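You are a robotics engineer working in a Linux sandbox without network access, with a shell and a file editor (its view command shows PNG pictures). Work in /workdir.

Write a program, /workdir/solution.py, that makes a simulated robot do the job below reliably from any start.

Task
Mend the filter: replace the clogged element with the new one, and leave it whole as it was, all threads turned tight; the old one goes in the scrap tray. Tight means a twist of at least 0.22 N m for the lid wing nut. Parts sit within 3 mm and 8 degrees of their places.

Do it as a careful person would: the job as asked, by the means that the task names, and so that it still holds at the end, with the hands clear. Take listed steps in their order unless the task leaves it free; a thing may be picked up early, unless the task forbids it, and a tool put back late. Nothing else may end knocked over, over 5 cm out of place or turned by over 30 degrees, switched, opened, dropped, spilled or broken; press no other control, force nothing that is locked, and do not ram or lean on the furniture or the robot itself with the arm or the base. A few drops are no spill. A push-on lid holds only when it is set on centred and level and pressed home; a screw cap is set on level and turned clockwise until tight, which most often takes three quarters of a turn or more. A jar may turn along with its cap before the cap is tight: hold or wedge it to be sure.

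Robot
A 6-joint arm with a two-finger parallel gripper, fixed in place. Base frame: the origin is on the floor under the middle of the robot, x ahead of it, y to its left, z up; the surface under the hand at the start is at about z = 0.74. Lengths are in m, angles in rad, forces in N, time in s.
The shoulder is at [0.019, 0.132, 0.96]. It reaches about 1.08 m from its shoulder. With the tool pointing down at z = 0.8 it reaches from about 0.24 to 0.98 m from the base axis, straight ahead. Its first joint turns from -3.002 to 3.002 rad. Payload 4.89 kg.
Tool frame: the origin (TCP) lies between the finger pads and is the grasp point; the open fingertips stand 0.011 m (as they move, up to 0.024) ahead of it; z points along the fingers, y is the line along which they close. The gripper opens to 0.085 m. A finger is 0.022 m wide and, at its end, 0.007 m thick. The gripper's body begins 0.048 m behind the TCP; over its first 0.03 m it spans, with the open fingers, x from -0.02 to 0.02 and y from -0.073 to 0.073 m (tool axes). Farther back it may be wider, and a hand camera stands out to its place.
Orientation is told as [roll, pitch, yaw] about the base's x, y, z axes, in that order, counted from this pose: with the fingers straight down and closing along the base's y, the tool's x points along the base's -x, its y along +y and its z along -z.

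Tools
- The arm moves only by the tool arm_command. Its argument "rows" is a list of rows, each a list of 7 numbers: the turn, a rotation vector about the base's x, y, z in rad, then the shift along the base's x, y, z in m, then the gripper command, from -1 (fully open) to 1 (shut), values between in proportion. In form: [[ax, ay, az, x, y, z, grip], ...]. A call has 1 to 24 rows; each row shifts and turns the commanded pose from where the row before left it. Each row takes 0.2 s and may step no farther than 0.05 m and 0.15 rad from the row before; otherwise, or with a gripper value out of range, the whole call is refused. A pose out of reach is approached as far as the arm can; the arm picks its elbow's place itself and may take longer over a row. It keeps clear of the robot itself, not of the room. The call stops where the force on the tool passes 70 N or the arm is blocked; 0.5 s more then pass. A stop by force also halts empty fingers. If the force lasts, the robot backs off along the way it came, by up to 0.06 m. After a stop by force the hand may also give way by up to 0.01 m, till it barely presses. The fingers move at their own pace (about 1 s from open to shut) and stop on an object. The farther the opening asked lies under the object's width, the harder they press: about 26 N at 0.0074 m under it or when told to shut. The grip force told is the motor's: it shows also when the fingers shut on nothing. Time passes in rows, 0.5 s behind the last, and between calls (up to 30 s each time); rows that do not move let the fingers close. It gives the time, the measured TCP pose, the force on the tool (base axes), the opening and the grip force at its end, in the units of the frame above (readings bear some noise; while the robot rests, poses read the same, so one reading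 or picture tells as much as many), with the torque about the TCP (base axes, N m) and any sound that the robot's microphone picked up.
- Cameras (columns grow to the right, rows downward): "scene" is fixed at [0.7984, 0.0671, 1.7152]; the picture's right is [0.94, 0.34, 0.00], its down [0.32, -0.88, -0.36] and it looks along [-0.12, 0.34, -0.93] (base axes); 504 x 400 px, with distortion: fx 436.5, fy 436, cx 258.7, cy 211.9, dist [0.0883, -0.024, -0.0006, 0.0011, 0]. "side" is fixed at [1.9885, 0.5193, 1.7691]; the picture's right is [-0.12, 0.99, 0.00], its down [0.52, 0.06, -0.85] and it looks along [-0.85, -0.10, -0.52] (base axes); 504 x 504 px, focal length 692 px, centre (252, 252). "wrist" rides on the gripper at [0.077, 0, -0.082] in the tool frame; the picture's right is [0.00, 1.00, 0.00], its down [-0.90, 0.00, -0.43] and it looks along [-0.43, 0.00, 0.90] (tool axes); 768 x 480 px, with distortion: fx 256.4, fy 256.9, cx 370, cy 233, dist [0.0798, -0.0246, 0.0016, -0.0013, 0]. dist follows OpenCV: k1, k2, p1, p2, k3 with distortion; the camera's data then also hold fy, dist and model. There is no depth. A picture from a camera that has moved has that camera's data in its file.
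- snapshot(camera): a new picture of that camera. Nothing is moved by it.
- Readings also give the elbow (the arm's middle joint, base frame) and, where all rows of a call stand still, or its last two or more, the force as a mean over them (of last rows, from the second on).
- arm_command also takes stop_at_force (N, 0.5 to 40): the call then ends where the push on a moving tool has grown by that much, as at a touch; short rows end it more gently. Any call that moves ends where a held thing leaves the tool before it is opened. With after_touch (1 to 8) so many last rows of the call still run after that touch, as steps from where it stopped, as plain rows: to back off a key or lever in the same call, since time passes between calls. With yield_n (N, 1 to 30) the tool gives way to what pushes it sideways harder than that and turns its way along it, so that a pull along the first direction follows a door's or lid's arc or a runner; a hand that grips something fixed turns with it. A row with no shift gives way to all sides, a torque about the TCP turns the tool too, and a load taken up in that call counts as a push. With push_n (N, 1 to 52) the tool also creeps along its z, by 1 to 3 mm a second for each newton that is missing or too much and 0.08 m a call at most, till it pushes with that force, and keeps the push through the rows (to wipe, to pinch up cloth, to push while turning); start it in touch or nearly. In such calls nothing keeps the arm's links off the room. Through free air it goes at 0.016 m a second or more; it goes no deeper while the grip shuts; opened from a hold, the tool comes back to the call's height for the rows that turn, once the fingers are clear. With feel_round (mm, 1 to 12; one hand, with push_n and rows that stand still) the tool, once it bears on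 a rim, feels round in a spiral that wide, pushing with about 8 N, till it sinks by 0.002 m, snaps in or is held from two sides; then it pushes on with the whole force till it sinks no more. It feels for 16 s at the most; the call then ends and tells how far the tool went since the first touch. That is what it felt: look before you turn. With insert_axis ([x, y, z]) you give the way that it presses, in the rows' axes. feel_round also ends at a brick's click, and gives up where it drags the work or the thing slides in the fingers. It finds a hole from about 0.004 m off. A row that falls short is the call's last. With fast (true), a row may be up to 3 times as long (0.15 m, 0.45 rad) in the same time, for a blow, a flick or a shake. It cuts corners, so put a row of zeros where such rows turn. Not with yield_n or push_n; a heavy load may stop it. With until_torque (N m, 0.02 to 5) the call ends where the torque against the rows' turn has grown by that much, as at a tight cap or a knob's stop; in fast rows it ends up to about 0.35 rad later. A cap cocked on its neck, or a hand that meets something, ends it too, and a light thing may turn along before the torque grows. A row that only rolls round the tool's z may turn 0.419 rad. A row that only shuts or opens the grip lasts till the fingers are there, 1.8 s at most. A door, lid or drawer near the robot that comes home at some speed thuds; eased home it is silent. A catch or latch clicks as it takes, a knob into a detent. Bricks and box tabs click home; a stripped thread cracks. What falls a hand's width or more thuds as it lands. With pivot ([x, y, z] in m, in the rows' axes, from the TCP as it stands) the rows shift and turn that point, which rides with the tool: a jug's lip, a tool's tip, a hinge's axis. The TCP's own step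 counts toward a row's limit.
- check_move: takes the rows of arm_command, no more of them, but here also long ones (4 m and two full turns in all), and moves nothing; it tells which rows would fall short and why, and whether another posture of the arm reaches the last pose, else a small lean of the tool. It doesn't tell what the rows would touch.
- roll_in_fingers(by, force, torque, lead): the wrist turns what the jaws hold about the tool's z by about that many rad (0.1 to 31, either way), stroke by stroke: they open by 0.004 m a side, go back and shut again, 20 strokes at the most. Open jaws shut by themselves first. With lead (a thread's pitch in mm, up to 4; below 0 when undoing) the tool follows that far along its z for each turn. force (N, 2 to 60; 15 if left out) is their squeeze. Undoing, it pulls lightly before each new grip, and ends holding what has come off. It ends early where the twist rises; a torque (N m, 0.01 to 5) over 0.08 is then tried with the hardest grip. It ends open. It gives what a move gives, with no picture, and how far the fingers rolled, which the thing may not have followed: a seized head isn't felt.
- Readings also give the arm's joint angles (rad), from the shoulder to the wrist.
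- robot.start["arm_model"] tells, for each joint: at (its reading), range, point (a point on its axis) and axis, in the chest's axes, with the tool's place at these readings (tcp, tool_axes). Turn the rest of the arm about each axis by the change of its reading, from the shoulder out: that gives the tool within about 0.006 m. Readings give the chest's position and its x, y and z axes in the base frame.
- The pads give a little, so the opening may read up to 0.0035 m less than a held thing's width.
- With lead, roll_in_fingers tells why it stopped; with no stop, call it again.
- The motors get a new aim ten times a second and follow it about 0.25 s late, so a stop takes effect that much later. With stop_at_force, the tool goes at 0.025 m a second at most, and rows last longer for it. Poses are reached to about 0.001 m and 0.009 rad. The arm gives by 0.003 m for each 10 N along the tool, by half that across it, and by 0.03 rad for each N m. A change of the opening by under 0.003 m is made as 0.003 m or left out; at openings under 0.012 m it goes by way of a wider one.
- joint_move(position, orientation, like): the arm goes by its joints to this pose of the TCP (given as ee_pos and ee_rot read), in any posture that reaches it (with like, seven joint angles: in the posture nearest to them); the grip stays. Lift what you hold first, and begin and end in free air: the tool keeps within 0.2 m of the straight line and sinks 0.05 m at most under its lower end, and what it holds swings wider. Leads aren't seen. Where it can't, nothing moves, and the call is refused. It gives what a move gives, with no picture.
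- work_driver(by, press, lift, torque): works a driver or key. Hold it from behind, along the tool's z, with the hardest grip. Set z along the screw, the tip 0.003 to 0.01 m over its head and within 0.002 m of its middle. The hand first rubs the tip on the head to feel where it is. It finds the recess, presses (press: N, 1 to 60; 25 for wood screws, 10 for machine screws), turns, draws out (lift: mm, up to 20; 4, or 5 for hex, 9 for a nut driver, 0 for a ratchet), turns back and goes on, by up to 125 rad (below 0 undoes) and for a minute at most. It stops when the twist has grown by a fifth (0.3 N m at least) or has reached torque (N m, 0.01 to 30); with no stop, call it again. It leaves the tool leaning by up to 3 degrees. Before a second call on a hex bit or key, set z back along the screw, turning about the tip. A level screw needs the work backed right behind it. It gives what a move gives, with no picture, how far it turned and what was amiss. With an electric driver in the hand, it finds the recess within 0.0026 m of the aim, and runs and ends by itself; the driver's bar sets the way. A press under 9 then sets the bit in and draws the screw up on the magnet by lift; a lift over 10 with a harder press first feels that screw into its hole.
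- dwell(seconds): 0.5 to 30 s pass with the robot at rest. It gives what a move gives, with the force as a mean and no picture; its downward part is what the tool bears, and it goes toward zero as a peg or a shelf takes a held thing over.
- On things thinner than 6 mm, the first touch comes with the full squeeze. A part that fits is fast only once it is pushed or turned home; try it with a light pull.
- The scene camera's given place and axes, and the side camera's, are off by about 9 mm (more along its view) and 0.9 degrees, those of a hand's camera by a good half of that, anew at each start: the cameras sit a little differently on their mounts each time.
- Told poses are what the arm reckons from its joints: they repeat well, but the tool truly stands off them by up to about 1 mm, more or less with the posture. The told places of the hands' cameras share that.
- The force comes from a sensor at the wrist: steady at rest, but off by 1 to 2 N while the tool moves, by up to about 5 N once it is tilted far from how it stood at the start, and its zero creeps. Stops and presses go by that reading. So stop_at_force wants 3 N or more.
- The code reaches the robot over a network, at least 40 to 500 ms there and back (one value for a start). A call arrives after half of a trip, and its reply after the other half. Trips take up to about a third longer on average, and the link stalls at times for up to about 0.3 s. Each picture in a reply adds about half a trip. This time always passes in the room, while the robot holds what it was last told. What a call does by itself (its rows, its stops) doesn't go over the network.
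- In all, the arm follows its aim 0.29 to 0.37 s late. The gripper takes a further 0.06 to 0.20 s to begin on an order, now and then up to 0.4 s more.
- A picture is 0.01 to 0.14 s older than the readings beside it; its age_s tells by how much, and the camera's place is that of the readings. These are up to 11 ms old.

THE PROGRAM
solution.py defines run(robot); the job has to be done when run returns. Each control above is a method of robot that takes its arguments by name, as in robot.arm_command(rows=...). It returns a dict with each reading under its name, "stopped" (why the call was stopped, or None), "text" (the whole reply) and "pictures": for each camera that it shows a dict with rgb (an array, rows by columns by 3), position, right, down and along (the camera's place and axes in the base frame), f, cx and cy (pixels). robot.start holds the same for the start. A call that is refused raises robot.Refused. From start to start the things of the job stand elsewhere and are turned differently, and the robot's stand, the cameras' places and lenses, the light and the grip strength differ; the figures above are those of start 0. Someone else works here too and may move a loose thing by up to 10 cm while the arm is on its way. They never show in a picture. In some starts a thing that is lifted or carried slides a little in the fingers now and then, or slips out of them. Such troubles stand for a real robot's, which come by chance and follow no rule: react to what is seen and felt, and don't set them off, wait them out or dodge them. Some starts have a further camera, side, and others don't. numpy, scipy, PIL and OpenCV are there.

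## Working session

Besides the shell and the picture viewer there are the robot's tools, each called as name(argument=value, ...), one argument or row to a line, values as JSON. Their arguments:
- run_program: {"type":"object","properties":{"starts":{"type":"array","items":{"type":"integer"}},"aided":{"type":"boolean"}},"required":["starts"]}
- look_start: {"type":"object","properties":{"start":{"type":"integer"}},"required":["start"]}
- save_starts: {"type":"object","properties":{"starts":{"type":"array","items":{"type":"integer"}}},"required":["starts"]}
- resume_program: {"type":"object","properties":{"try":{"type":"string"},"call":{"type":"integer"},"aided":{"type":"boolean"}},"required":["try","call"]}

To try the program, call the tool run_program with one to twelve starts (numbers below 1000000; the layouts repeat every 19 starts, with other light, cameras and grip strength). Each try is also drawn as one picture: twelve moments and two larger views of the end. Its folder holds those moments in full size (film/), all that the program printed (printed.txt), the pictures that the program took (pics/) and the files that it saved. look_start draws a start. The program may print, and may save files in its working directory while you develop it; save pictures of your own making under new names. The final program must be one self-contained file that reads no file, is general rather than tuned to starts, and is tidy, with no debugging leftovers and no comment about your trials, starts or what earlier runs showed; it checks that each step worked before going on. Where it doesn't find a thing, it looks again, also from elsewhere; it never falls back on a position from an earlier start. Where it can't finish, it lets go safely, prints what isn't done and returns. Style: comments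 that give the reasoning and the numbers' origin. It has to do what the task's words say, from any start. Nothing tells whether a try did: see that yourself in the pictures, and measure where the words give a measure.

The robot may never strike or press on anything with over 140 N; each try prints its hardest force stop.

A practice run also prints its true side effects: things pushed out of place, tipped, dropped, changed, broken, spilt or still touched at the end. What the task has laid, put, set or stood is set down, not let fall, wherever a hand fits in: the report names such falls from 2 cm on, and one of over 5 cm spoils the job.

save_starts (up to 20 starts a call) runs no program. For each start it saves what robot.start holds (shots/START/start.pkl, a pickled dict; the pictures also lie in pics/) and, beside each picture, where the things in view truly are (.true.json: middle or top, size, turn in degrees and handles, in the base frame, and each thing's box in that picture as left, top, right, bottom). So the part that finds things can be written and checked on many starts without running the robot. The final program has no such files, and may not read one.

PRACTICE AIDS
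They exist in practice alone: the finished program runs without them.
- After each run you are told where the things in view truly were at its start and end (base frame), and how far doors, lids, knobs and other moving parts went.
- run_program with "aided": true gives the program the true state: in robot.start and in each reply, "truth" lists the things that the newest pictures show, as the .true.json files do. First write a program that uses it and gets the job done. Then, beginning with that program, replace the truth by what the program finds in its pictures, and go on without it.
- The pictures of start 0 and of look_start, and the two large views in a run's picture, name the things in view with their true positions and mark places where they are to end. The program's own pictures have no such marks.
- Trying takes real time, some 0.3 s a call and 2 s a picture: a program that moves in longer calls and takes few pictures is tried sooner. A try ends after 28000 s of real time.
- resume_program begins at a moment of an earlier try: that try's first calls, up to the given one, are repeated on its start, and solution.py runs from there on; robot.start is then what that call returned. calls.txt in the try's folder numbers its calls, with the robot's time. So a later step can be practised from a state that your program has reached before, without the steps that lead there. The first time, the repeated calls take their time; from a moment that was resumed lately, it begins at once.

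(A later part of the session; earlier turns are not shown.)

```bash
cd /workdir && cat src/g_arm.py src/f_search.py src/e_paint.py
```

```text
# ----------------------------------------------------------------------------- the arm

DOWN = pose(turn=PI * Y)    # the tool's axes with the fingers straight down, at yaw 0
STILL = np.zeros(6)
# Steps of a row, which may be 50 mm at most: in free air, near things, and where a touch is expected.
BRISK, GUARDED, CREEP = 35 * MM, 20 * MM, 2 * MM


class Setback(Exception):
    """An attempt has failed. After a fresh look it can be made again."""


class Unfinished(Exception):
    """The job can't go on."""


def tool_pose(at, yaw, lean=(0, 0, 0)):
    return pose(at, lean) @ pose(turn=yaw * Z) @ DOWN


def backed(T, by):
    """The tool's pose drawn back along its own axis."""
    return T @ pose(-by * Z)


def lean_and_yaw(T):
    lean = unit(np.cross(-Z, T[:3, 2])) * np.arccos(np.clip(-T[2, 2], -1, 1))
    return lean, heading((pose(turn=-lean) @ T @ DOWN)[:3, 0])


def line(A, B, pace, roll=0.0):
    """Tool poses from A to B, one for each row. Of the ways round it takes the one nearest to roll."""
    (lean_a, yaw_a), (lean_b, yaw_b) = lean_and_yaw(A), lean_and_yaw(B)
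    shift, lean, roll = B[:3, 3] - A[:3, 3], lean_b - lean_a, roll + wrap(yaw_b - yaw_a - roll)
    rows = int(max(length(shift) / pace, (abs(roll) + length(lean)) / 0.14)) + 1    # a row may turn 0.15 rad
    return [tool_pose(A[:3, 3] + t * shift, yaw_a + t * roll, lean_a + t * lean) for t in np.linspace(0, 1, rows + 1)]


class Linkage:
    """The arm's six joints, to tell beforehand what it can reach and where its links will be."""

    def __init__(self, start):
        model, chest = start['arm_model'], pose(start['chest position'])
        chest[:3, :3] = np.transpose(start['chest axes'])
        self.real = [i for i, (low, high) in enumerate(model['range']) if high > low]
        self.home, self.range = np.array(model['at'])[self.real], np.array(model['range'])[self.real]
        self.points = carry(chest, model['point'])[self.real]
        self.axes = unit(np.array(model['axis'])[self.real] @ chest[:3, :3].T)
        self.tool = chest @ pose(model['tcp'], Rotation.from_matrix(np.transpose(model['tool_axes'])).as_rotvec())
        # Rows of spheres stand for the links. The upper arm's housings are 0.12 m thick, the other
        # links 0.09 m; 0.01 m more allows for the model's own error.
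        shoulder, elbow, wrist, middle, last = self.points[1:]
        upper = elbow + self.axes[1] * ((shoulder - elbow) @ self.axes[1])
        centre = middle + self.axes[4] * ((last - middle) @ self.axes[4])
        links = [(1, shoulder, upper, 0.07), (2, elbow, wrist, 0.055), (3, wrist, middle, 0.055),
                 (4, middle, centre, 0.055), (5, centre, last, 0.055)]
        self.links = [(joint, np.linspace(a, b, 12), radius) for joint, a, b, radius in links]

    def motions(self, joints):
        """For each posture and each joint, how the link behind it has moved since the start."""
        T, motions = np.eye(4), []
        for point, axis, turn in zip(self.points, self.axes, (joints - self.home).T):
            step = np.tile(np.eye(4), (len(joints), 1, 1))
            step[:, :3, :3] = Rotation.from_rotvec(np.outer(turn, axis)).as_matrix()
            step[:, :3, 3] = point - step[:, :3, :3] @ point
            T = T @ step
            motions.append(T)
        return np.stack(motions, 1)

    def spheres(self, joints):
        motions = self.motions(joints)
        return np.vstack([np.c_[carry(m[joint], points), np.full(len(points), radius)]
                          for m in motions for joint, points, radius in self.links])

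    def solve(self, goals, joints=None, spare=0.12):
        """The joints for each tool pose, and whether it is reached with spare rad left at each joint.

        Without joints to begin from, the posture is that of the start, swung round to the goal.
        """
        goals, free = np.array(goals), joints is None
        if free:
            joints = np.tile(self.home, (len(goals), 1))
            swing = wrap(heading((goals[:, :3, 3] - self.points[0]).T) - heading(self.tool[:3, 3] - self.points[0]))
            joints[:, 0] += swing
            joints[:, 5] += swing + lean_and_yaw(self.tool)[1] - np.array([lean_and_yaw(T)[1] for T in goals])
        for _ in range(14):
            motions = self.motions(joints)
            tool = motions[:, -1] @ self.tool
            axes, points = (np.einsum('njab,jb->nja', motions[..., :3, :3], v) for v in (self.axes, self.points))
            points += motions[..., :3, 3]
            J = np.concatenate([np.cross(axes, tool[:, None, :3, 3] - points), axes], -1)
            turn = Rotation.from_matrix(goals[:, :3, :3] @ tool[:, :3, :3].transpose(0, 2, 1)).as_rotvec()
            miss = np.c_[goals[:, :3, 3] - tool[:, :3, 3], turn]
            step = np.linalg.solve(J @ J.transpose(0, 2, 1) + 1e-4 * np.eye(6), J @ miss[..., None])[..., 0]
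            joints = joints + step / np.maximum(1, abs(step).max(1, keepdims=True) / 0.4)
        if free:
            joints[:, 5] = wrap(joints[:, 5])
        inside = ((joints > self.range[:, 0] + spare) & (joints < self.range[:, 1] - spare)).all(1)
        # With the elbow or the wrist nearly straight, the arm follows its aim badly.
        bent = (joints[:, 2] > 3 * spare) & (np.sin(joints[:, 4]) > 3 * spare)
        # Below the shoulder, the wrist meets the robot's stand up to 0.27 m from the base's axis.
        outside = np.maximum(points[:, 3:5, 2] - self.points[1, 2] + 0.02, length(points[:, 3:5, :2]) - 0.27)
        return joints, (length(miss) < 1 * MM) & inside & bent & (outside.min(1) > spare / 4)


class Arm:
    """The robot's controls. Each move is reckoned from the measured pose, so errors don't add up."""

    def __init__(self, robot):
        self.robot, self.reading, self.linkage = robot, robot.start, Linkage(robot.start)
        self.opening = self.width       # the opening asked for, 0 to squeeze
        self.held_width = 0
        self.mount = np.eye(4)

    @property
    def T(self):
        return pose(self.reading['ee_pos'], Rotation.from_euler('xyz', self.reading['ee_rot']).as_rotvec()) @ DOWN

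    @property
    def joints(self):
        return np.array(self.reading['joint angles'])[self.linkage.real]

    @property
    def width(self):
        return self.reading['width']

    @property
    def lift_force(self):
        return self.reading['contact_force'][2]

    @property
    def twist(self):
        """The torque with which a held thing resists a clockwise turn."""
        return self.reading['moment'][2]

    def view(self, picture, mount=None):
        return View(picture, mount, placed(self.T, fingers(self.width) + knuckles(self.width)))

    def look(self):
        return self.view(self.robot.snapshot(camera='wrist')['pictures']['wrist'], self.mount)

    def send(self, steps, **options):
        """Runs rows of a turn and a shift each. Tells whether the stop set by the options ended them.

        The fingers are told to shut while they hold a part, so they close further if it is lost.
        """
        grip = np.clip(1 - 2 * self.opening / 0.085, -1, 1)
        for first in range(0, len(steps), 24):
            rows = [np.append(step, grip).tolist() for step in steps[first:first + 24]]
            self.reading = self.robot.arm_command(rows=rows, **options)
            stopped = self.reading['stopped']
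            if self.held_width and (self.width < 0.7 * self.held_width or 'left the tool' in (stopped or '')):
                self.held_width = 0
                raise Setback('a part slipped out of the fingers')
            if stopped and not options:
                raise Setback('the arm was stopped: ' + stopped)
            if stopped:
                return True
        return False

    def follow(self, poses, **options):
        """The last row stands still, so that the reading and a picture find the arm at rest."""
        steps = [np.r_[turn_between(A, B), B[:3, 3] - A[:3, 3]] for A, B in zip(poses, poses[1:])]
        stopped = self.send(steps + [STILL], **options)
        if not stopped and length(self.T[:3, 3] - poses[-1][:3, 3]) > 10 * MM:
            raise Setback('the arm fell short of a pose')
        return stopped

    def go(self, T, pace=BRISK):
        self.follow(line(self.T, T, pace))

    def retreat(self, by):
        """Draws back along the tool's axis by so much, or as far as the arm can."""
        poses = [backed(self.T, way) for way in np.linspace(0, by, 9)]
        _, fine = self.linkage.solve(poses[1:], np.tile(self.joints, (8, 1)), spare=0.08)
        self.go(poses[np.cumprod(fine).sum()], GUARDED)

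    def ease(self, T, force, creep=0.0):
        """Goes to T unless it touches something first, and tells whether it did.

        The last creep metres go at 10 mm/s: the arm stops 0.3 s late, and each mm of that adds 2.5 N.
        """
        way = self.T[:3, 3] - T[:3, 3]
        near = shifted(T, unit(way) * min(creep, length(way)))
        return self.follow(line(self.T, near, GUARDED) + line(near, T, CREEP)[1:], stop_at_force=force)

    def shift(self, by):
        """A small step from the present aim, which keeps whatever strain there is."""
        self.send([np.r_[0, 0, 0, by], STILL, STILL])

    def roll(self, by, pace=0.4, **options):
        """Turns about the vertical, anticlockwise as seen from above, as far as the last joint can.

        Beyond that the other joints would try to make up the turn, and drag the work along.
        """
        by = np.clip(by, *(self.joints[5] - self.linkage.range[5, ::-1] + (0.1, -0.1)))
        rows = int(np.ceil(abs(by) / pace))
        return self.send([np.r_[Z * by / max(rows, 1), 0, 0, 0]] * rows, **options)

    def grip(self, opening):
        self.opening, self.held_width = opening, 0
        self.send([STILL])


# ----------------------------------------------------------------------------- finding things

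class Hold(NamedTuple):
    """A way to take a part, in the part's frame; lengths in mm.

    The hand may pitch about the line on which it closes, since that leaves the pads flat on the part.
    15 and 30 degrees reach far or hemmed-in parts. 62 degrees suit a lying one: the hand leans 28
    degrees to take it, which its camera just allows, and 62 degrees the other way to stand it up.
    Where there is no room for that lean, 90 degrees take a lying part from straight above.
    """
    width: float
    at: tuple                   # the point between the pads
    depth: float                # how far the fingertips reach past that point
    turn: tuple = (0, 0, 0)     # of the hand, from pointing down the part's axis and closing along its y
    pitches: tuple = (0, 15, -15, 30, -30, 62, -62, 90, -90)


class Kind(NamedTuple):
    """A kind of part. Its origin is the middle of its underside, z its axis."""
    name: str
    shape: list
    height: float
    radius: float       # half its greatest width
    period: float       # it looks the same after this turn about its axis; 0 if it is round
    lying: tuple = ()   # the tilts about its x at which it rests when it has fallen over
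    rock: float = 0     # from this tilt it rocks back onto its foot
    draw: float = 0     # how far it has to be lifted to be out of its seat
    play: float = 0     # how far it can be off its seat's middle
    keyed: bool = False     # whether its seat fixes its turn
    faint: bool = False     # whether, when it lies, its outline is too faint to be followed in one picture
    holds: tuple = ()       # the first is the one it is fitted with

    @property
    def foot(self):
        """The radius on which it stands."""
        return self.holds[0].width / 2 * MM

    def middle(self, T):
        return carry(T, Z * self.height / 2)

    def levelled(self, T, like):
        """The pose T, but with the height and tilt of the pose like."""
        middle = self.middle(like)
        return shifted(turned(like, Z * turn_between(like, T)[2], middle), (self.middle(T) - middle) * (1, 1, 0))

    def spins(self):
        """Turns from which to begin a fit, since one that begins 4 mm off at the rim may stick."""
        return np.array([0, 1, -1]) * 4.5 * MM / self.radius if self.period else [0]

    def rests(self, propped=False):
        """Its poses at rest, in a frame on the support under its middle. Propped up, it may lean any way."""
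        spins = [pose(turn=a * Z) for a in np.arange(0, self.period or 0.1, PI / 12)]
        poses, tilts = [] if propped else spins, np.arange(1, 7) * PI / 6 if propped else self.lying
        for tilt, spin in itertools.product(tilts, spins[::3] if propped else spins[:1]):
            T = pose(turn=tilt * X) @ spin @ pose(-self.height / 2 * Z)
            T[2, 3] -= lowest(placed(T, self.shape))
            poses = poses + [pose(turn=a * Z) @ T for a in np.arange(0, 2 * PI, PI / 12)]
        return poses


def pixel_grid(low, high, stride):
    return np.stack(np.meshgrid(*(np.arange(a, b, stride) for a, b in zip(low, high))), -1).astype(float)


def clue_maps(view, shape, others):
    """The picture's maps of a shape's paints, less what the hand and known things account for."""
    paints = {s.paint for s in shape} - {'any'}
    known = view.hand + list(others)
    uv = pixel_grid((0.5, 0.5), view.size, 2)
    _, index = cast(known, view.eye, view.rays(uv.reshape(-1, 2)))
    alike = np.array([s.paint in paints | {'any', ''} for s in known] + [False])[index].reshape(uv.shape[:2])
    free = ~cv2.resize(ndimage.binary_dilation(alike).astype(np.uint8), tuple(view.size)).astype(bool)
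    return {paint: paint_maps(view)[paint] * free for paint in paints}, free


def match(view, clues, solids, play=0):
    """How well the solids' paints agree with the picture, at the best shift of up to play metres.

    The score is the mean of the right paint inside their outline, less that in a band around it.
    Gives the score and the pixel shift.
    """
    corners = view.project(skin(solids, 1.0))
    extent = np.ptp(corners, axis=0).max()
    if extent > 900 or not view.inside(corners.mean(0)):
        return -1, np.zeros(2)
    stride = max(1.0, extent / 50)
    band = max(2, round(0.1 * extent / stride))
    low, high = corners.min(0) - band * stride, corners.max(0) + band * stride
    uv = pixel_grid(low, high, stride)
    index = cast(solids + view.hand, view.eye, view.rays(uv.reshape(-1, 2)))[1].reshape(uv.shape[:2])
    painted = np.array([s.paint for s in solids] + ['any'] * (len(view.hand) + 1))[index]
    around = ndimage.binary_dilation((index >= 0) & (index < len(solids)), iterations=band) & (index < 0)
    cells = int(play * view.focal[0] / length(solids[0].frame[:3, 3] - view.eye) / stride)
    wide = uv[0, 0] + stride * (pixel_grid((0, 0), np.add(uv.shape[1::-1], 2 * cells), 1) - cells)
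    score = 0
    for paint, clue in clues.items():
        weights = (painted == paint) / ((painted != 'any').sum() + 1) - around / (around.sum() + 1)
        seen = sample(clue, wide) * view.inside(wide)
        score = score + cv2.matchTemplate(seen.astype(np.float32), weights.astype(np.float32), cv2.TM_CCORR)
    _, best, _, at = cv2.minMaxLoc(score)
    return best, (np.array(at) - cells) * stride


RESTING = (10 * MM, 10 * MM, 0.3 * MM, 0.002, 0.002, 0.3)      # the slack of a part that stands on something
PROPPED = (10 * MM, 10 * MM, 10 * MM, 0.2, 0.2, 0.2)           # and of one that leans on something
ALL_SPINS = np.arange(0, PI, PI / 12)


def blobs(views, clues, paint, size, centre, radius, z):
    """The middles of the clearest spots of a paint, about size in radius, on the level z."""
    cell = max(size / 6, 2 * MM)
    grid = plane_grid(centre, radius + size, cell, z)
    sums, counts = 0, 0.5
    for view, (maps, free) in zip(views, clues):
        uv = view.project(grid)
        seen = view.inside(uv) * sample(free.astype(np.float32), uv)
        sums, counts = sums + seen * sample(maps[paint], uv), counts + seen
    spot = np.subtract(*(ndimage.gaussian_filter(sums / counts, s * size / cell) for s in (0.4, 1.1)))
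    peaks = (spot == ndimage.maximum_filter(spot, int(size / cell) | 1)) & (spot > 0.02)
    peaks &= length(grid[..., :2] - centre[:2]) < radius
    return grid[peaks][np.argsort(-spot[peaks])[:6]]


def search(kind, views, others, centre, radius, z, propped=False):
    """Poses in which the pictures show a part resting at the height z near centre, the best first.

    Each comes with its colour score and the share of its edges that are borne out.
    """
    size = max(kind.radius, kind.height / 2)
    clues = [clue_maps(view, kind.shape, others) for view in views]
    seeds = []
    for paint in sorted(clues[0][0]):
        level = max((s for s in kind.shape if s.paint == paint), key=lambda s: s.half.prod()).frame[2, 3]
        for seed in blobs(views, clues, paint, kind.radius, centre, radius, z + level):
            if all(length((seed - other)[:2]) > kind.radius for other, _ in seeds):
                seeds.append((seed, paint))

    def judge(T):
        good = [k for k, view in enumerate(views) if view.sees(kind.middle(T)[None], others, 10)[0]]
        scores = [match(views[k], clues[k][0], placed(T, kind.shape), size / 8)[0] for k in good]
        return sum(scores) / max(len(good), 1), [views[k] for k in good]

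    found, slack = [], PROPPED if propped else RESTING
    for seed, paint in seeds:
        # The picture that shows the spot most plainly proposes two poses for each tilt.
        patch = plane_grid(seed, kind.radius / 2, kind.radius / 8, seed[2])
        plain = [(view.inside(view.project(patch)) * sample(maps[paint], view.project(patch))).mean()
                 * view.inside(view.project(seed), 40) / length(view.eye - seed) ** 0.5
                 for view, (maps, _) in zip(views, clues)]
        view, maps, tries = views[np.argmax(plain)], clues[np.argmax(plain)][0], {}
        for rest in kind.rests(propped):
            T = pose((*seed[:2], z)) @ rest
            score, shift = match(view, maps, placed(T, kind.shape), size)
            middle = kind.middle(T)
            ray = view.rays(view.project(middle) + shift)[0]
            T = shifted(T, view.eye + ray * (middle[2] - view.eye[2]) / ray[2] - middle)
            tries.setdefault(round(T[2, 2], 2), []).append((score, T))
        guesses = [(*judge(T), T) for alike in tries.values()
                   for score, T in sorted(alike, key=lambda t: -t[0])[:2] if score > 0.1]
        for score, good, T in sorted(guesses, key=lambda guess: -guess[0])[:4]:
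            if score > 0.05:
                # Glare can hide some of the paint and so put the guess off; a wider fit makes up for that.
                fits = [fit_edges(kind.shape, U, good, others, slack)
                        for U in (T, fit_edges(kind.shape, T, good, others, slack, reach=14)[0])]
                fitted, support = max(fits, key=lambda fit: fit[1])
                found.append((fitted if propped else kind.levelled(fitted, T), judge(fitted)[0], support))
    return sorted(found, key=lambda f: -f[1] - f[2])


def upright(T):
    return T[2, 2] > np.cos(0.3)


def stack(*layers):
    return [s for T, shape in layers for s in placed(T, shape)]


# Seats, in the housing's frame; the spring's is in the element's.
STUDS = [pose((58 * MM * i, 0, 136 * MM)) for i in BOTH]
LID_SEAT, ELEMENT_SEAT, SPRING_SEAT = pose(100 * MM * Z), pose(12 * MM * Z), pose(108 * MM * Z)
TRAY_FLOOR = pose(4 * MM * Z)

# The first holds keep the fingertips 1.5 mm or more above what the part stands on, or above the bowl's
# rim. A wing nut is held by its hub with the wings between the pads, or else by the wings' tips. Fallen
# over, it rests on the side of its hub, or on the hub's edge and those tips, which leaves the fingers
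# less depth. The tilts to rock from are 12 degrees short of those at which the parts topple.
BY_TIPS = PI / 2 * Z
KINDS = dict(
    closed=Kind('filter', HOUSING + placed(LID_SEAT, LID), 158 * MM, 70 * MM, PI),
    housing=Kind('housing', HOUSING, 150 * MM, 70 * MM, PI),
    tray=Kind('scrap tray', TRAY, 35 * MM, 75 * MM, PI),
    lid=Kind('lid', LID, 58 * MM, 69 * MM, PI, draw=51 * MM, play=1 * MM, keyed=True,
             holds=(Hold(68, (0, 0, 22), 12.4),)),
    nut=Kind('wing nut', NUT, 21 * MM, 20 * MM, PI, lying=(PI / 2, np.radians(119)), rock=np.radians(28),
             draw=15 * MM, play=0.05 * MM,
             holds=(Hold(16.5, (0, 0, 10), 8), Hold(39.5, (0, 0, 16), 7, BY_TIPS, (0, 15, -15, 30, -30)),
                    Hold(39.5, (0, 0, 12), 5.5, BY_TIPS, (90,)), Hold(39.5, (0, 0, 8.5), 1.7, BY_TIPS, (90,)),
                    Hold(39.5, (0, 0, 12), 4, BY_TIPS, (120, -120)))),
    spring=Kind('spring', SPRING, 13 * MM, 10.5 * MM, 0, lying=(PI / 2,), rock=np.radians(42),
                draw=4 * MM, play=2 * MM, faint=True,
                holds=(Hold(21, (0, 0, 10), 8.3, pitches=(0, 15, -15, 30, -30, 62, 90)),)),
    old=Kind('clogged element', element('dark', 'any'), 112 * MM, 24.6 * MM, 0, lying=(PI / 2,), rock=np.radians(10),
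             draw=88 * MM, play=2 * MM, holds=(Hold(49.3, (0, 0, 102), 10),)))
KINDS['new'] = KINDS['old']._replace(name='new element', shape=element('yellow', 'steel'))


# ----------------------------------------------------------------------------- colours, the bench and the leaflet

def ramp(x, low, high):
    return np.clip((x - low) / (high - low), 0, 1)


def paint_maps(view):
    """How much each pixel looks like each paint, from 0 to 1.

    Colours are log ratios counted from the brown of bench and floor, which takes out the light's
    colour and strength. From there green lies at a = -0.4, red at a = +0.55, yellow at b = -0.75,
    bare steel at a = -0.17, b = +0.17, and the clogged pleats at a quarter of the brightness.
    """
    if not hasattr(view, 'paints'):
        r, g, b = np.moveaxis(np.log(cv2.GaussianBlur(view.rgb.astype(np.float32), (0, 0), 0.8) + 6), -1, 0)
        a, b, light = r - g, b - g, (r + g + b) / 3
        brown = (abs(a - 0.2) < 0.15) & (abs(b + 0.25) < 0.2) & (light > np.median(light) - 0.5)
        a, b, light = (x - np.median(x[brown] if brown.any() else x) for x in (a, b, light))
        green = ramp(-a, 0.15, 0.28) * ramp(-a - b, 0.12, 0.25)
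        view.paints = {
            'green': green,
            'red': ramp(a + b, 0.25, 0.45) * ramp(light, -1.5, -1.1),
            'yellow': ramp(-b, 0.25, 0.45) * (1 - green),
            'steel': ramp(b - a, 0.10, 0.25) * ramp(b, 0.04, 0.12) * (1 - green),
            'dark': ramp(-light, 0.7, 1.05) * (1 - green),
            'glare': ramp(view.rgb.min(-1).astype(np.float32), 225, 245)}
    return view.paints


def plane_grid(centre, radius, cell, z):
    steps = np.arange(-radius, radius + cell / 2, cell)
    x, y = np.meshgrid(centre[0] + steps, centre[1] + steps)
    return np.stack([x, y, np.full_like(x, z)], -1)


def seen_cells(view, grid, solids=()):
    return view.sees(grid.reshape(-1, 3), solids, margin=4).reshape(grid.shape[:2])


class Bench:
    """A map of the bench top: how far each place is from the edge, and from things or glare.

    The floor beside the bench has the same colour, so colour only tells where nothing stands. That
    a cell is on the bench at all is told by its grain looking the same from several places.
    """
    CELL, RADIUS = 2.5 * MM, 0.5

    def __init__(self, views, centre, z):
        self.z, self.grid = z, plane_grid(centre, self.RADIUS, self.CELL, z)
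        grains, plain, glare = [], False, 0
        for view in views:
            uv, seen = view.project(self.grid), seen_cells(view, self.grid)
            brown = seen & (sample(sum(paint_maps(view).values()), uv) < 0.5)
            light = sample(np.log(cv2.GaussianBlur(view.rgb.mean(-1, dtype=np.float32), (0, 0), 0.7) + 6), uv)
            grain = ndimage.gaussian_filter(light, 0.6) - ndimage.gaussian_filter(light, 1.5)
            # Only the sign counts, so that one strong edge can't outvote the grain.
            grains.append(np.sign(grain) * ndimage.binary_erosion(brown, iterations=2))
            plain, glare = plain | brown, glare + seen * sample(paint_maps(view)['glare'], uv)
        power = sum(g * g for g in grains)
        alike, most = (ndimage.gaussian_filter(x ** 2 - power, 6) for x in (sum(grains), sum(map(abs, grains))))
        alike /= most + 2
        patches, _ = ndimage.label(ndimage.binary_opening(plain & (alike > 0.13), iterations=5))
        largest = patches == np.bincount(patches[patches > 0], minlength=2).argmax()
        top = np.zeros(plain.shape, np.uint8)
        if largest.any():
            cv2.fillConvexPoly(top, cv2.convexHull(np.argwhere(largest)[:, ::-1].astype(np.int32)), 1)
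        # The smoothing lets the bench seem up to 15 mm larger than it is.
        self.inland = ndimage.distance_transform_edt(np.pad(top, 1))[1:-1, 1:-1] * self.CELL - 15 * MM
        taken = ndimage.binary_opening(~plain | (alike < 0.06) | (glare > 0.3 * len(views)))
        self.room = ndimage.distance_transform_edt(~taken) * self.CELL

    def at(self, layer, points):
        cells = (np.asarray(points)[..., 1::-1] - self.grid[0, 0, 1::-1]) / self.CELL
        return ndimage.map_coordinates(layer, cells.reshape(-1, 2).T, order=1).reshape(cells.shape[:-1])


def find_leaflet(cloud, centre, z):
    """The leaflet, which leans on its stand behind the filter, as solids; none if there isn't one.

    Its print gives most of the cloud's points above the bench, all in one steep plane. The sheet is
    A3 (420 by 297 mm); where its ends weren't seen, it is taken to reach as far as it could.
    """
    points = cloud[(cloud[:, 2] > z + 0.02) & (length(cloud - centre) < 0.65)]
    on = np.zeros(len(points), bool)
    for trio in np.random.default_rng(0).integers(max(len(points), 1), size=(400 * (len(points) > 30), 3)):
        a, b, c = points[trio]
        normal = unit(np.cross(b - a, c - a))
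        near = abs((points - a) @ normal) < 3 * MM
        if 0.1 < abs(normal[2]) < 0.8 and near.sum() > on.sum():
            on = near
    if on.sum() < 30:
        return []
    middle = points[on].mean(0)
    normal = np.linalg.svd(points[on] - middle, full_matrices=False)[2][2]
    normal *= np.sign(normal[2])
    right = unit(np.cross(Z, normal))
    up = np.cross(normal, right)
    sheet = pose(middle - up * (middle[2] - z) / up[2])
    sheet[:3, :3] = np.c_[right, up, normal]
    low, high = np.percentile((points[on] - middle) @ right, (1, 99)) / MM
    span = (min(low - 15, high - 410), max(high + 15, low + 410))
    foot = pose(sheet[:3, 3], heading(right) * Z)
    return (placed(sheet, [box(span, (0, 300), (-12, 0), sharp=False)])
            + placed(foot, [box(span, (12, 195), (0, 20), sharp=False), box(span, (120, 195), (0, 220), sharp=False)]))
```

```bash
cd /workdir && cat dev/mont.py; python dev/mont.py 033_start3055 0 1 2 3 4 5 6 7 8 9 10 11 12; grep '\. ' runs/033_start3055/log.txt | sed -n '60,80p' | cut -c1-300
```

```text
import glob,sys
from PIL import Image, ImageDraw
P=sorted((p for p in glob.glob(f'runs/{sys.argv[1]}/pics/*.png') if '/000_' not in p),key=lambda p:int(p.split('/')[-1].split('_')[0]))
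I=list(map(int,sys.argv[2:])); im=Image.new('RGB',(1536,320*((len(I)+2)//3)))
for k,i in enumerate(I):
    a=Image.open(P[i-1]).resize((512,320)); ImageDraw.Draw(a).text((5,5),str(i),fill='white'); im.paste(a,((k%3)*512,(k//3)*320))
im.save('c.png')
 98  240      . 24 d [-159.2   29.3    0. ] r -3.27  -> [ 504.2  628.6 1030.2] w 85.1 F [0.4 0.2 0.3] Mz 0.01 q6 1.42
 99  242      . 5 d [-26.5   4.9   0. ] r -0.54  -> [ 478.   633.9 1030. ] w 85.1 F [ 0.3 -0.3 -0.3] Mz 0.01 q6 2.00
101  246      . 16 d [-1.2  0.4  0. ] r 2.00  -> [ 476.7  633.1 1030.1] w 85.1 F [ 0.   0.  -0.4] Mz 0.01 q6 -0.00
102  248      . 3 d [  0.   0. -40.] r 0.00  -> [476.8 633.3 990.5] w 85.1 F [0.1 0.1 0. ] Mz 0.02 q6 0.00
104  249      . 3 d [ 0.   0.  39.5] r 0.00  -> [ 476.4  633.1 1029.8] w 85.1 F [ 0.   0.6 -0.3] Mz -0.02 q6 0.00
105  253      . 16 d [0. 1. 0.] r 2.00  -> [ 476.2  634.8 1029.6] w 85.1 F [-0.1 -0.2  0. ] Mz -0.02 q6 -2.00
107  260      . 24 d [-198.5 -274.3    0. ] r -3.34  -> [ 277.1  361.5 1029.2] w 85.1 F [-0.1  0.2 -0.3] Mz -0.01 q6 1.23
108  261      . 7 d [-49.6 -68.6   0. ] r -0.83  -> [ 243.5  314.7 1029.4] w 85.1 F [0.3 0.2 0. ] Mz 0.00 q6 1.76 out of reach, approached as far as the arm can: row 5 (row 5: the arm would meet the robot's body; short by 0.013 m and 0.122 rad)
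109  262      . 3 d [ 0.   0.1 30. ] r 0.00  -> [ 243.3  314.6 1030.3] w 85.1 F [ 0.4  0.4 -0.3] Mz 0.00 q6 1.76 out of reach, approached as far as the arm can: row 1 (row 1: the arm would meet the robot's body; short by 0.014 m and 0.0 rad)
110  264      . 3 d [ 0.  0. 30.] r 0.00  -> [ 243.4  314.7 1030.4] w 85.1 F [ 0.6  0.4 -0.1] Mz 0.01 q6 1.76 out of reach, approached as far as the arm can: row 1 (row 1: the arm would meet the robot's body; short by 0.015 m and 0.0 rad)
111  264      . 3 d [ 0.  0. 30.] r 0.00  -> [ 243.3  314.7 1030.3] w 85.1 F [ 0.4  0.3 -0.3] Mz 0.01 q6 1.76 out of reach, approached as far as the arm can: row 1 (row 1: the arm would meet the robot's body; short by 0.015 m and 0.0 rad)
112  266      . 3 d [ 0.  0. 30.] r 0.00  -> [ 243.4  314.7 1030.3] w 85.1 F [ 0.3  0.3 -0.1] Mz 0.01 q6 1.76 out of reach, approached as far as the arm can: row 1 (row 1: the arm would meet the robot's body; short by 0.015 m and 0.0 rad)
113  266      . 3 d [ 0.  0. 30.] r 0.00  -> [ 243.4  314.7 1030.4] w 85.1 F [ 0.5  0.4 -0.2] Mz 0.00 q6 1.76 out of reach, approached as far as the arm can: row 1 (row 1: the arm would meet the robot's body; short by 0.015 m and 0.0 rad)
114  268      . 3 d [ 0.  0. 30.] r 0.00  -> [ 243.3  314.7 1030.4] w 85.1 F [ 0.5  0.4 -0.1] Mz 0.01 q6 1.76 out of reach, approached as far as the arm can: row 1 (row 1: the arm would meet the robot's body; short by 0.015 m and 0.0 rad)
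```

```bash
cd /workdir && cat src/b_shapes.py src/c_views.py src/d_fit.py
```

```text
# ----------------------------------------------------------------------------- shapes

# The parts' sizes are in mm from the middle of their undersides, as triangulated from their edges.
# The paint 'any' marks what has no telling colour: holes, shadowed hollows and small fittings.
BOTH = (1, -1)
HOUSING = [
    box((-65.3, 65.3), (-45.5, 45.5), (0.5, 8), 'green'),                       # plate
    cylinder(33, (8, 100), 'green'),                                            # bowl
    cylinder(27.3, (100, 100.1), 'any'),                                        # its mouth
    box((-12, 12), (-53, 53), (28, 52), 'any', False),                          # ports
    *[box((32 * i, 69 * i), (-10.9, 10.9), (91, 99), 'green') for i in BOTH],   # ears
    *[cylinder(4, (100, 150.3), 'any', x=58 * i) for i in BOTH]]                # studs
LID = [
    cylinder(34, (1.2, 33), 'green'),
    cylinder(30.5, (33, 38.1), 'green', False),
    cylinder(31, (38.1, 38.3), 'green'),
    cylinder(20, (38, 43), 'green', False),
    cylinder(13, (46, 56), 'any'),                                              # breather cap
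    *[cylinder(10.9, (2, 35.5), 'green', x=58 * i) for i in BOTH],              # bosses
    *[cylinder(5.3, (36, 36.1), 'any', x=58 * i) for i in BOTH],                # their holes
    *[box((33 * i, 49 * i), (-4, 4), (2, 32), 'green') for i in BOTH]]          # webs
NUT = [
    cylinder(8, (0, 10.2), 'steel'),
    cylinder(4.5, (10.2, 10.3), 'any'),
    *[box((4.2 * i, 19.2 * i), (-1.8, 1.8), (5.8, 15), 'steel', False, -0.86 * i * Y) for i in BOTH],   # wings
    *[box((13.3 * i, 19.7 * i), (-1.8, 1.8), (12.5, 20.8), 'steel') for i in BOTH]]                     # their tips
SPRING = [cylinder(10.4, (0, 12.7), 'steel'), cylinder(8.4, (12.7, 12.8), 'any')]


def element(pleats, caps):
    return [cylinder(24.6, (94.5, 108), caps), cylinder(6.3, (108, 111.6), caps),
            cylinder(24.2, (3.5, 94.5), pleats), cylinder(24.4, (0, 3.5), caps)]


TRAY = [box((-75, 75), (-65, 65), (0, 4), 'red', False),
        *[box((72 * i, 75 * i), (-65, 65), (0, 35), 'red') for i in BOTH],
        *[box((-75, 75), (62 * i, 65 * i), (0, 35), 'red') for i in BOTH]]


def tip_reach(width):
    """How far the fingertips stand ahead of the TCP: they swing on an arc, from 11 mm open to 24 mm shut."""
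    return np.interp(width, (0, 0.02, 0.05, 0.07, 0.085), (0.024, 0.0235, 0.020, 0.016, 0.011))


def fingers(width):
    """The fingers at an opening, in the tool's frame: pads 22 by 7 mm, and their backs."""
    w, tip = width / 2 / MM, tip_reach(width) / MM
    return [s for i in BOTH for s in (box((-11, 11), (w * i, (w + 7) * i), (tip - 38, tip)),
                                      box((-8, 8), ((w + 7) * i, (w + 14) * i), (tip - 38, tip - 6)))]


def knuckles(width):
    """The links behind the fingers, and the gripper's body.

    The outer links stand out 73 mm when open. They swing on an arc too, and come in only near shut.
    """
    w, tip = width / 2 / MM, tip_reach(width) / MM
    outer = np.interp(width, (0, 0.035, 0.085), (65, 71, 73))
    links = [s for i in BOTH for s in (box((-14, 14), ((w + 2) * i, (w + 26) * i), (tip - 55, tip - 36)),
                                       box((-20, 20), (min(w, 12) * i, outer * i), (-90, tip - 55)))]
    return links + [box((-22, 22), (-40, 40), (-80, -48)), cylinder(40, (-150, -72))]


WRIST = [box((38, 100), (-30, 30), (-118, -76)), box((-55, -38), (-20, 20), (-150, -95))]   # camera, cable box
BENCH_HEIGHT = 0.74     # as told; the survey checks it


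# ----------------------------------------------------------------------------- pictures

class View:
    """One picture with its camera. mount is the camera's offset from where it is told to be."""

    def __init__(self, picture, mount=None, hand=()):
        self.rgb = np.asarray(picture['rgb'])[..., :3]
        self.size = np.array(self.rgb.shape[1::-1])
        axes = np.array([picture[k] for k in ('right', 'down', 'along')]).T
        self.told = pose(picture['position'], Rotation.from_matrix(axes).as_rotvec())
        self.mount = np.eye(4) if mount is None else mount
        self.hand = list(hand)
        self.focal = np.array([picture['f'], picture.get('fy', picture['f'])])
        # The told centre counts from the picture's corner, array indices from the first pixel's middle.
        self.centre = np.array([picture['cx'], picture['cy']]) - 0.5
        self.dist = np.array(picture.get('dist', np.zeros(5)), float)

    @property
    def frame(self):
        return self.told @ self.mount

    @property
    def eye(self):
        return self.frame[:3, 3]

    def project(self, points):
        """Pixel positions; points behind or far beside the camera land well outside the picture."""
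        q = carry(inverse(self.frame), points)
        x, y = np.moveaxis(q[..., :2] / np.maximum(q[..., 2:], 1e-6), -1, 0)
        k1, k2, p1, p2, k3 = self.dist
        r2 = np.minimum(x * x + y * y, 3.2)     # the lens polynomial folds back beyond the corners
        radial = 1 + r2 * (k1 + r2 * (k2 + r2 * k3))
        bent = np.stack([x * radial + 2 * p1 * x * y + p2 * (r2 + 2 * x * x),
                         y * radial + 2 * p2 * x * y + p1 * (r2 + 2 * y * y)], -1)
        uv = np.clip(bent * self.focal + self.centre, -5000, 5000)
        return np.where((q[..., 2:] > 0.01) & (x * x + y * y < 9)[..., None], uv, -5000)

    def bearings(self, uv):
        """Unit rays through pixels, in the camera's own axes."""
        bent = ((uv - self.centre) / self.focal).reshape(-1, 1, 2)
        flat = cv2.undistortPoints(bent, np.eye(3), self.dist).reshape(-1, 2)
        return unit(np.c_[flat, np.ones(len(flat))])

    def rays(self, uv):
        return self.bearings(uv) @ self.frame[:3, :3].T

    def inside(self, uv, margin=0):
        return ((uv >= margin) & (uv <= self.size - 1 - margin)).all(-1)

    def sees(self, points, solids=(), margin=0):
        """Which points are in the picture and hidden neither by the hand nor by the solids."""
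        reach = points - self.eye
        depth, _ = cast(self.hand + list(solids), self.eye, unit(reach))
        return self.inside(self.project(points), margin) & (depth > length(reach) - 1.0 * MM)


def sample(image, uv):
    """The image's values at an array of pixel positions, rows by columns by 2."""
    return cv2.remap(image, uv.astype(np.float32), None, cv2.INTER_LINEAR, borderMode=cv2.BORDER_REPLICATE)


def calibrate(views):
    """Finds the wrist camera's true place on the hand, and a cloud of points on the things in view.

    The told place is off by some 5 mm and half a degree, and the nuts need better than 1 mm. The
    arm's poses are exact, so the true place is the one with which the two rays to each feature
    seen in two pictures meet.
    """
    sift = cv2.SIFT_create(contrastThreshold=0.015, enable_precise_upscale=True)
    features = []
    for view in views:
        keys, codes = sift.detectAndCompute(cv2.cvtColor(view.rgb, cv2.COLOR_RGB2GRAY), None)
        small = [i for i, k in enumerate(keys) if k.size < 12]      # large blobs have no exact middle
        features.append((view.bearings(np.array([keys[i].pt for i in small])), codes[small]))
    pairs = [(i, j, features[i][0][a.queryIdx], features[j][0][a.trainIdx])
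             for i, j in itertools.combinations(range(len(views)), 2)
             for a, b in cv2.BFMatcher().knnMatch(features[i][1], features[j][1], k=2)
             if a.distance < 0.75 * b.distance]
    i, j, first, second = map(np.array, zip(*pairs))
    told = np.array([view.told for view in views])

    def meet(x):
        frames = told @ pose(x[:3], x[3:])
        a, b = (np.einsum('nij,nj->ni', frames[k, :3, :3], d) for k, d in ((i, first), (j, second)))
        base, normal = frames[j, :3, 3] - frames[i, :3, 3], np.cross(a, b)
        sine = length(normal) + 1e-9
        s, t = ((np.cross(base, d) * normal).sum(1) / sine ** 2 for d in (b, a))
        miss = (base * normal).sum(1) / sine / (np.hypot(s, t) + 1e-9) * views[0].focal[0]
        sound = (np.minimum(s, t) > 0.05) & (s < 2) & (sine > 0.05)
        return miss, frames[i, :3, 3] + a * s[:, None], sound, sine

    # Features on the fingers stay at the same pixel; they and plain mismatches are left out.
    x = np.zeros(6)
    miss, _, sound, _ = meet(x)
    keep = sound & (abs(miss) < 12) & (length(first - second) > 0.02)
    for scale in (3, 1, 0.4):
        x = least_squares(lambda x: meet(x)[0][keep], x, loss='cauchy', f_scale=scale, x_scale=0.01).x
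    miss, points, _, sine = meet(x)
    return pose(x[:3], x[3:]), points[keep & (abs(miss) < 0.5) & (sine > 0.15)]


# ----------------------------------------------------------------------------- measuring by edges

EDGE_STEP = 0.06    # a change of 6 % within a pixel counts as half an edge; the pictures' grain stays below it


def contrast_image(view):
    """Brightness and two colour differences, scaled so that exposure doesn't matter."""
    rgb = cv2.GaussianBlur(view.rgb.astype(np.float32), (0, 0), 0.6)
    mix = np.array([[0.3, 0.5, 0.2], [1, -1, 0], [0.4, 0.4, -0.8]], np.float32)
    return rgb @ mix.T / np.float32(np.median(rgb) + 20)


def edge_profiles(view, solids, others, reach):
    """For the solids' visible edge points: how strong an edge the picture has at each offset across.

    Gives the points, each one's change of offset (px) for a metre's motion, the offsets and strengths.
    """
    scale = length(solids[0].frame[:3, 3] - view.eye) / view.focal[0]
    found = [edges(s, 3 * scale, view.eye) for s in solids if s.sharp]
    points, tangents = (np.vstack(x) for x in zip(*found))
    seen = view.sees(points, list(solids) + list(others), margin=3)
    points, tangents = points[seen], tangents[seen]
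    offsets = np.arange(-reach, reach + 0.1, 0.5)
    if not len(points):
        return points, points, offsets, np.zeros((0, len(offsets)))
    uv = view.project(points)
    motion = np.stack([(view.project(points + 1e-4 * axis) - uv) / 1e-4 for axis in (X, Y, Z)], -1)
    along = unit(np.einsum('nij,nj->ni', motion, tangents))
    across = along[:, ::-1] * (1, -1)
    if not hasattr(view, 'contrast'):
        view.contrast = contrast_image(view)
    line = uv[:, None] + across[:, None] * np.arange(-reach - 0.5, reach + 0.6, 0.5)[:, None]
    values = sum(sample(view.contrast, line + k * along[:, None]) for k in (-1.2, 0, 1.2)) / 3
    return points, np.einsum('ni,nij->nj', across, motion), offsets, length(values[:, 2:] - values[:, :-2])


def fit_edges(shape, T, views, others, slack, axes=np.eye(3), reach=6):
    """Moves a shape from the pose T till its edges lie on those in the pictures.

    slack is how far it may be off: three shifts (m) and three turns (rad), along the given axes.
    Gives the pose and the share of its visible edges that the pictures bear out.
    """
    slack, origin, total = np.array(slack, float), T[:3, 3], np.zeros(6)
    for spreads in ((reach / 2, reach / 3), (reach / 4, 1.2), (1.0, 0.7)):
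        rows, peaks, places = [], [], []
        for view in views:
            points, push, offsets, strength = edge_profiles(view, placed(T, shape), others, reach)
            rows.append(np.c_[push @ axes, np.cross(points - origin, push) @ axes])
            # Each ridge of a profile is a candidate, placed by a parabola through its three samples.
            left, middle, right = strength[:, :-2], strength[:, 1:-1], strength[:, 2:]
            ridge = (middle > left) & (middle >= right)
            peaks.append(ridge * middle ** 2 / (middle ** 2 + EDGE_STEP ** 2))
            places.append(offsets[1:-1] + ridge * 0.25 * (right - left) / (abs(2 * middle - left - right) + 1e-9))
        J, peaks, places = np.vstack(rows), np.vstack(peaks), np.vstack(places)
        if len(J) < 10:
            return T, 0.0
        step = np.zeros(6)
        for spread in np.repeat(spreads, 4):
            weight = peaks * np.exp(-0.5 * ((places - (J @ step)[:, None]) / spread) ** 2)
            support = weight.max(1)
            weight /= weight.sum(1, keepdims=True) + 0.3
            # Neighbouring points share their errors, so about eight count as one.
            trust = weight.sum(1) / (8 * spread ** 2)
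            pull = (weight * places).sum(1) / (8 * spread ** 2)
            step = np.linalg.solve(J.T * trust @ J + np.diag(slack ** -2), J.T @ pull - total / slack ** 2)
        total += step
        T = shifted(turned(T, axes @ step[3:], origin), axes @ step[:3])
        origin = origin + axes @ step[:3]
    return T, float(support.mean())
```

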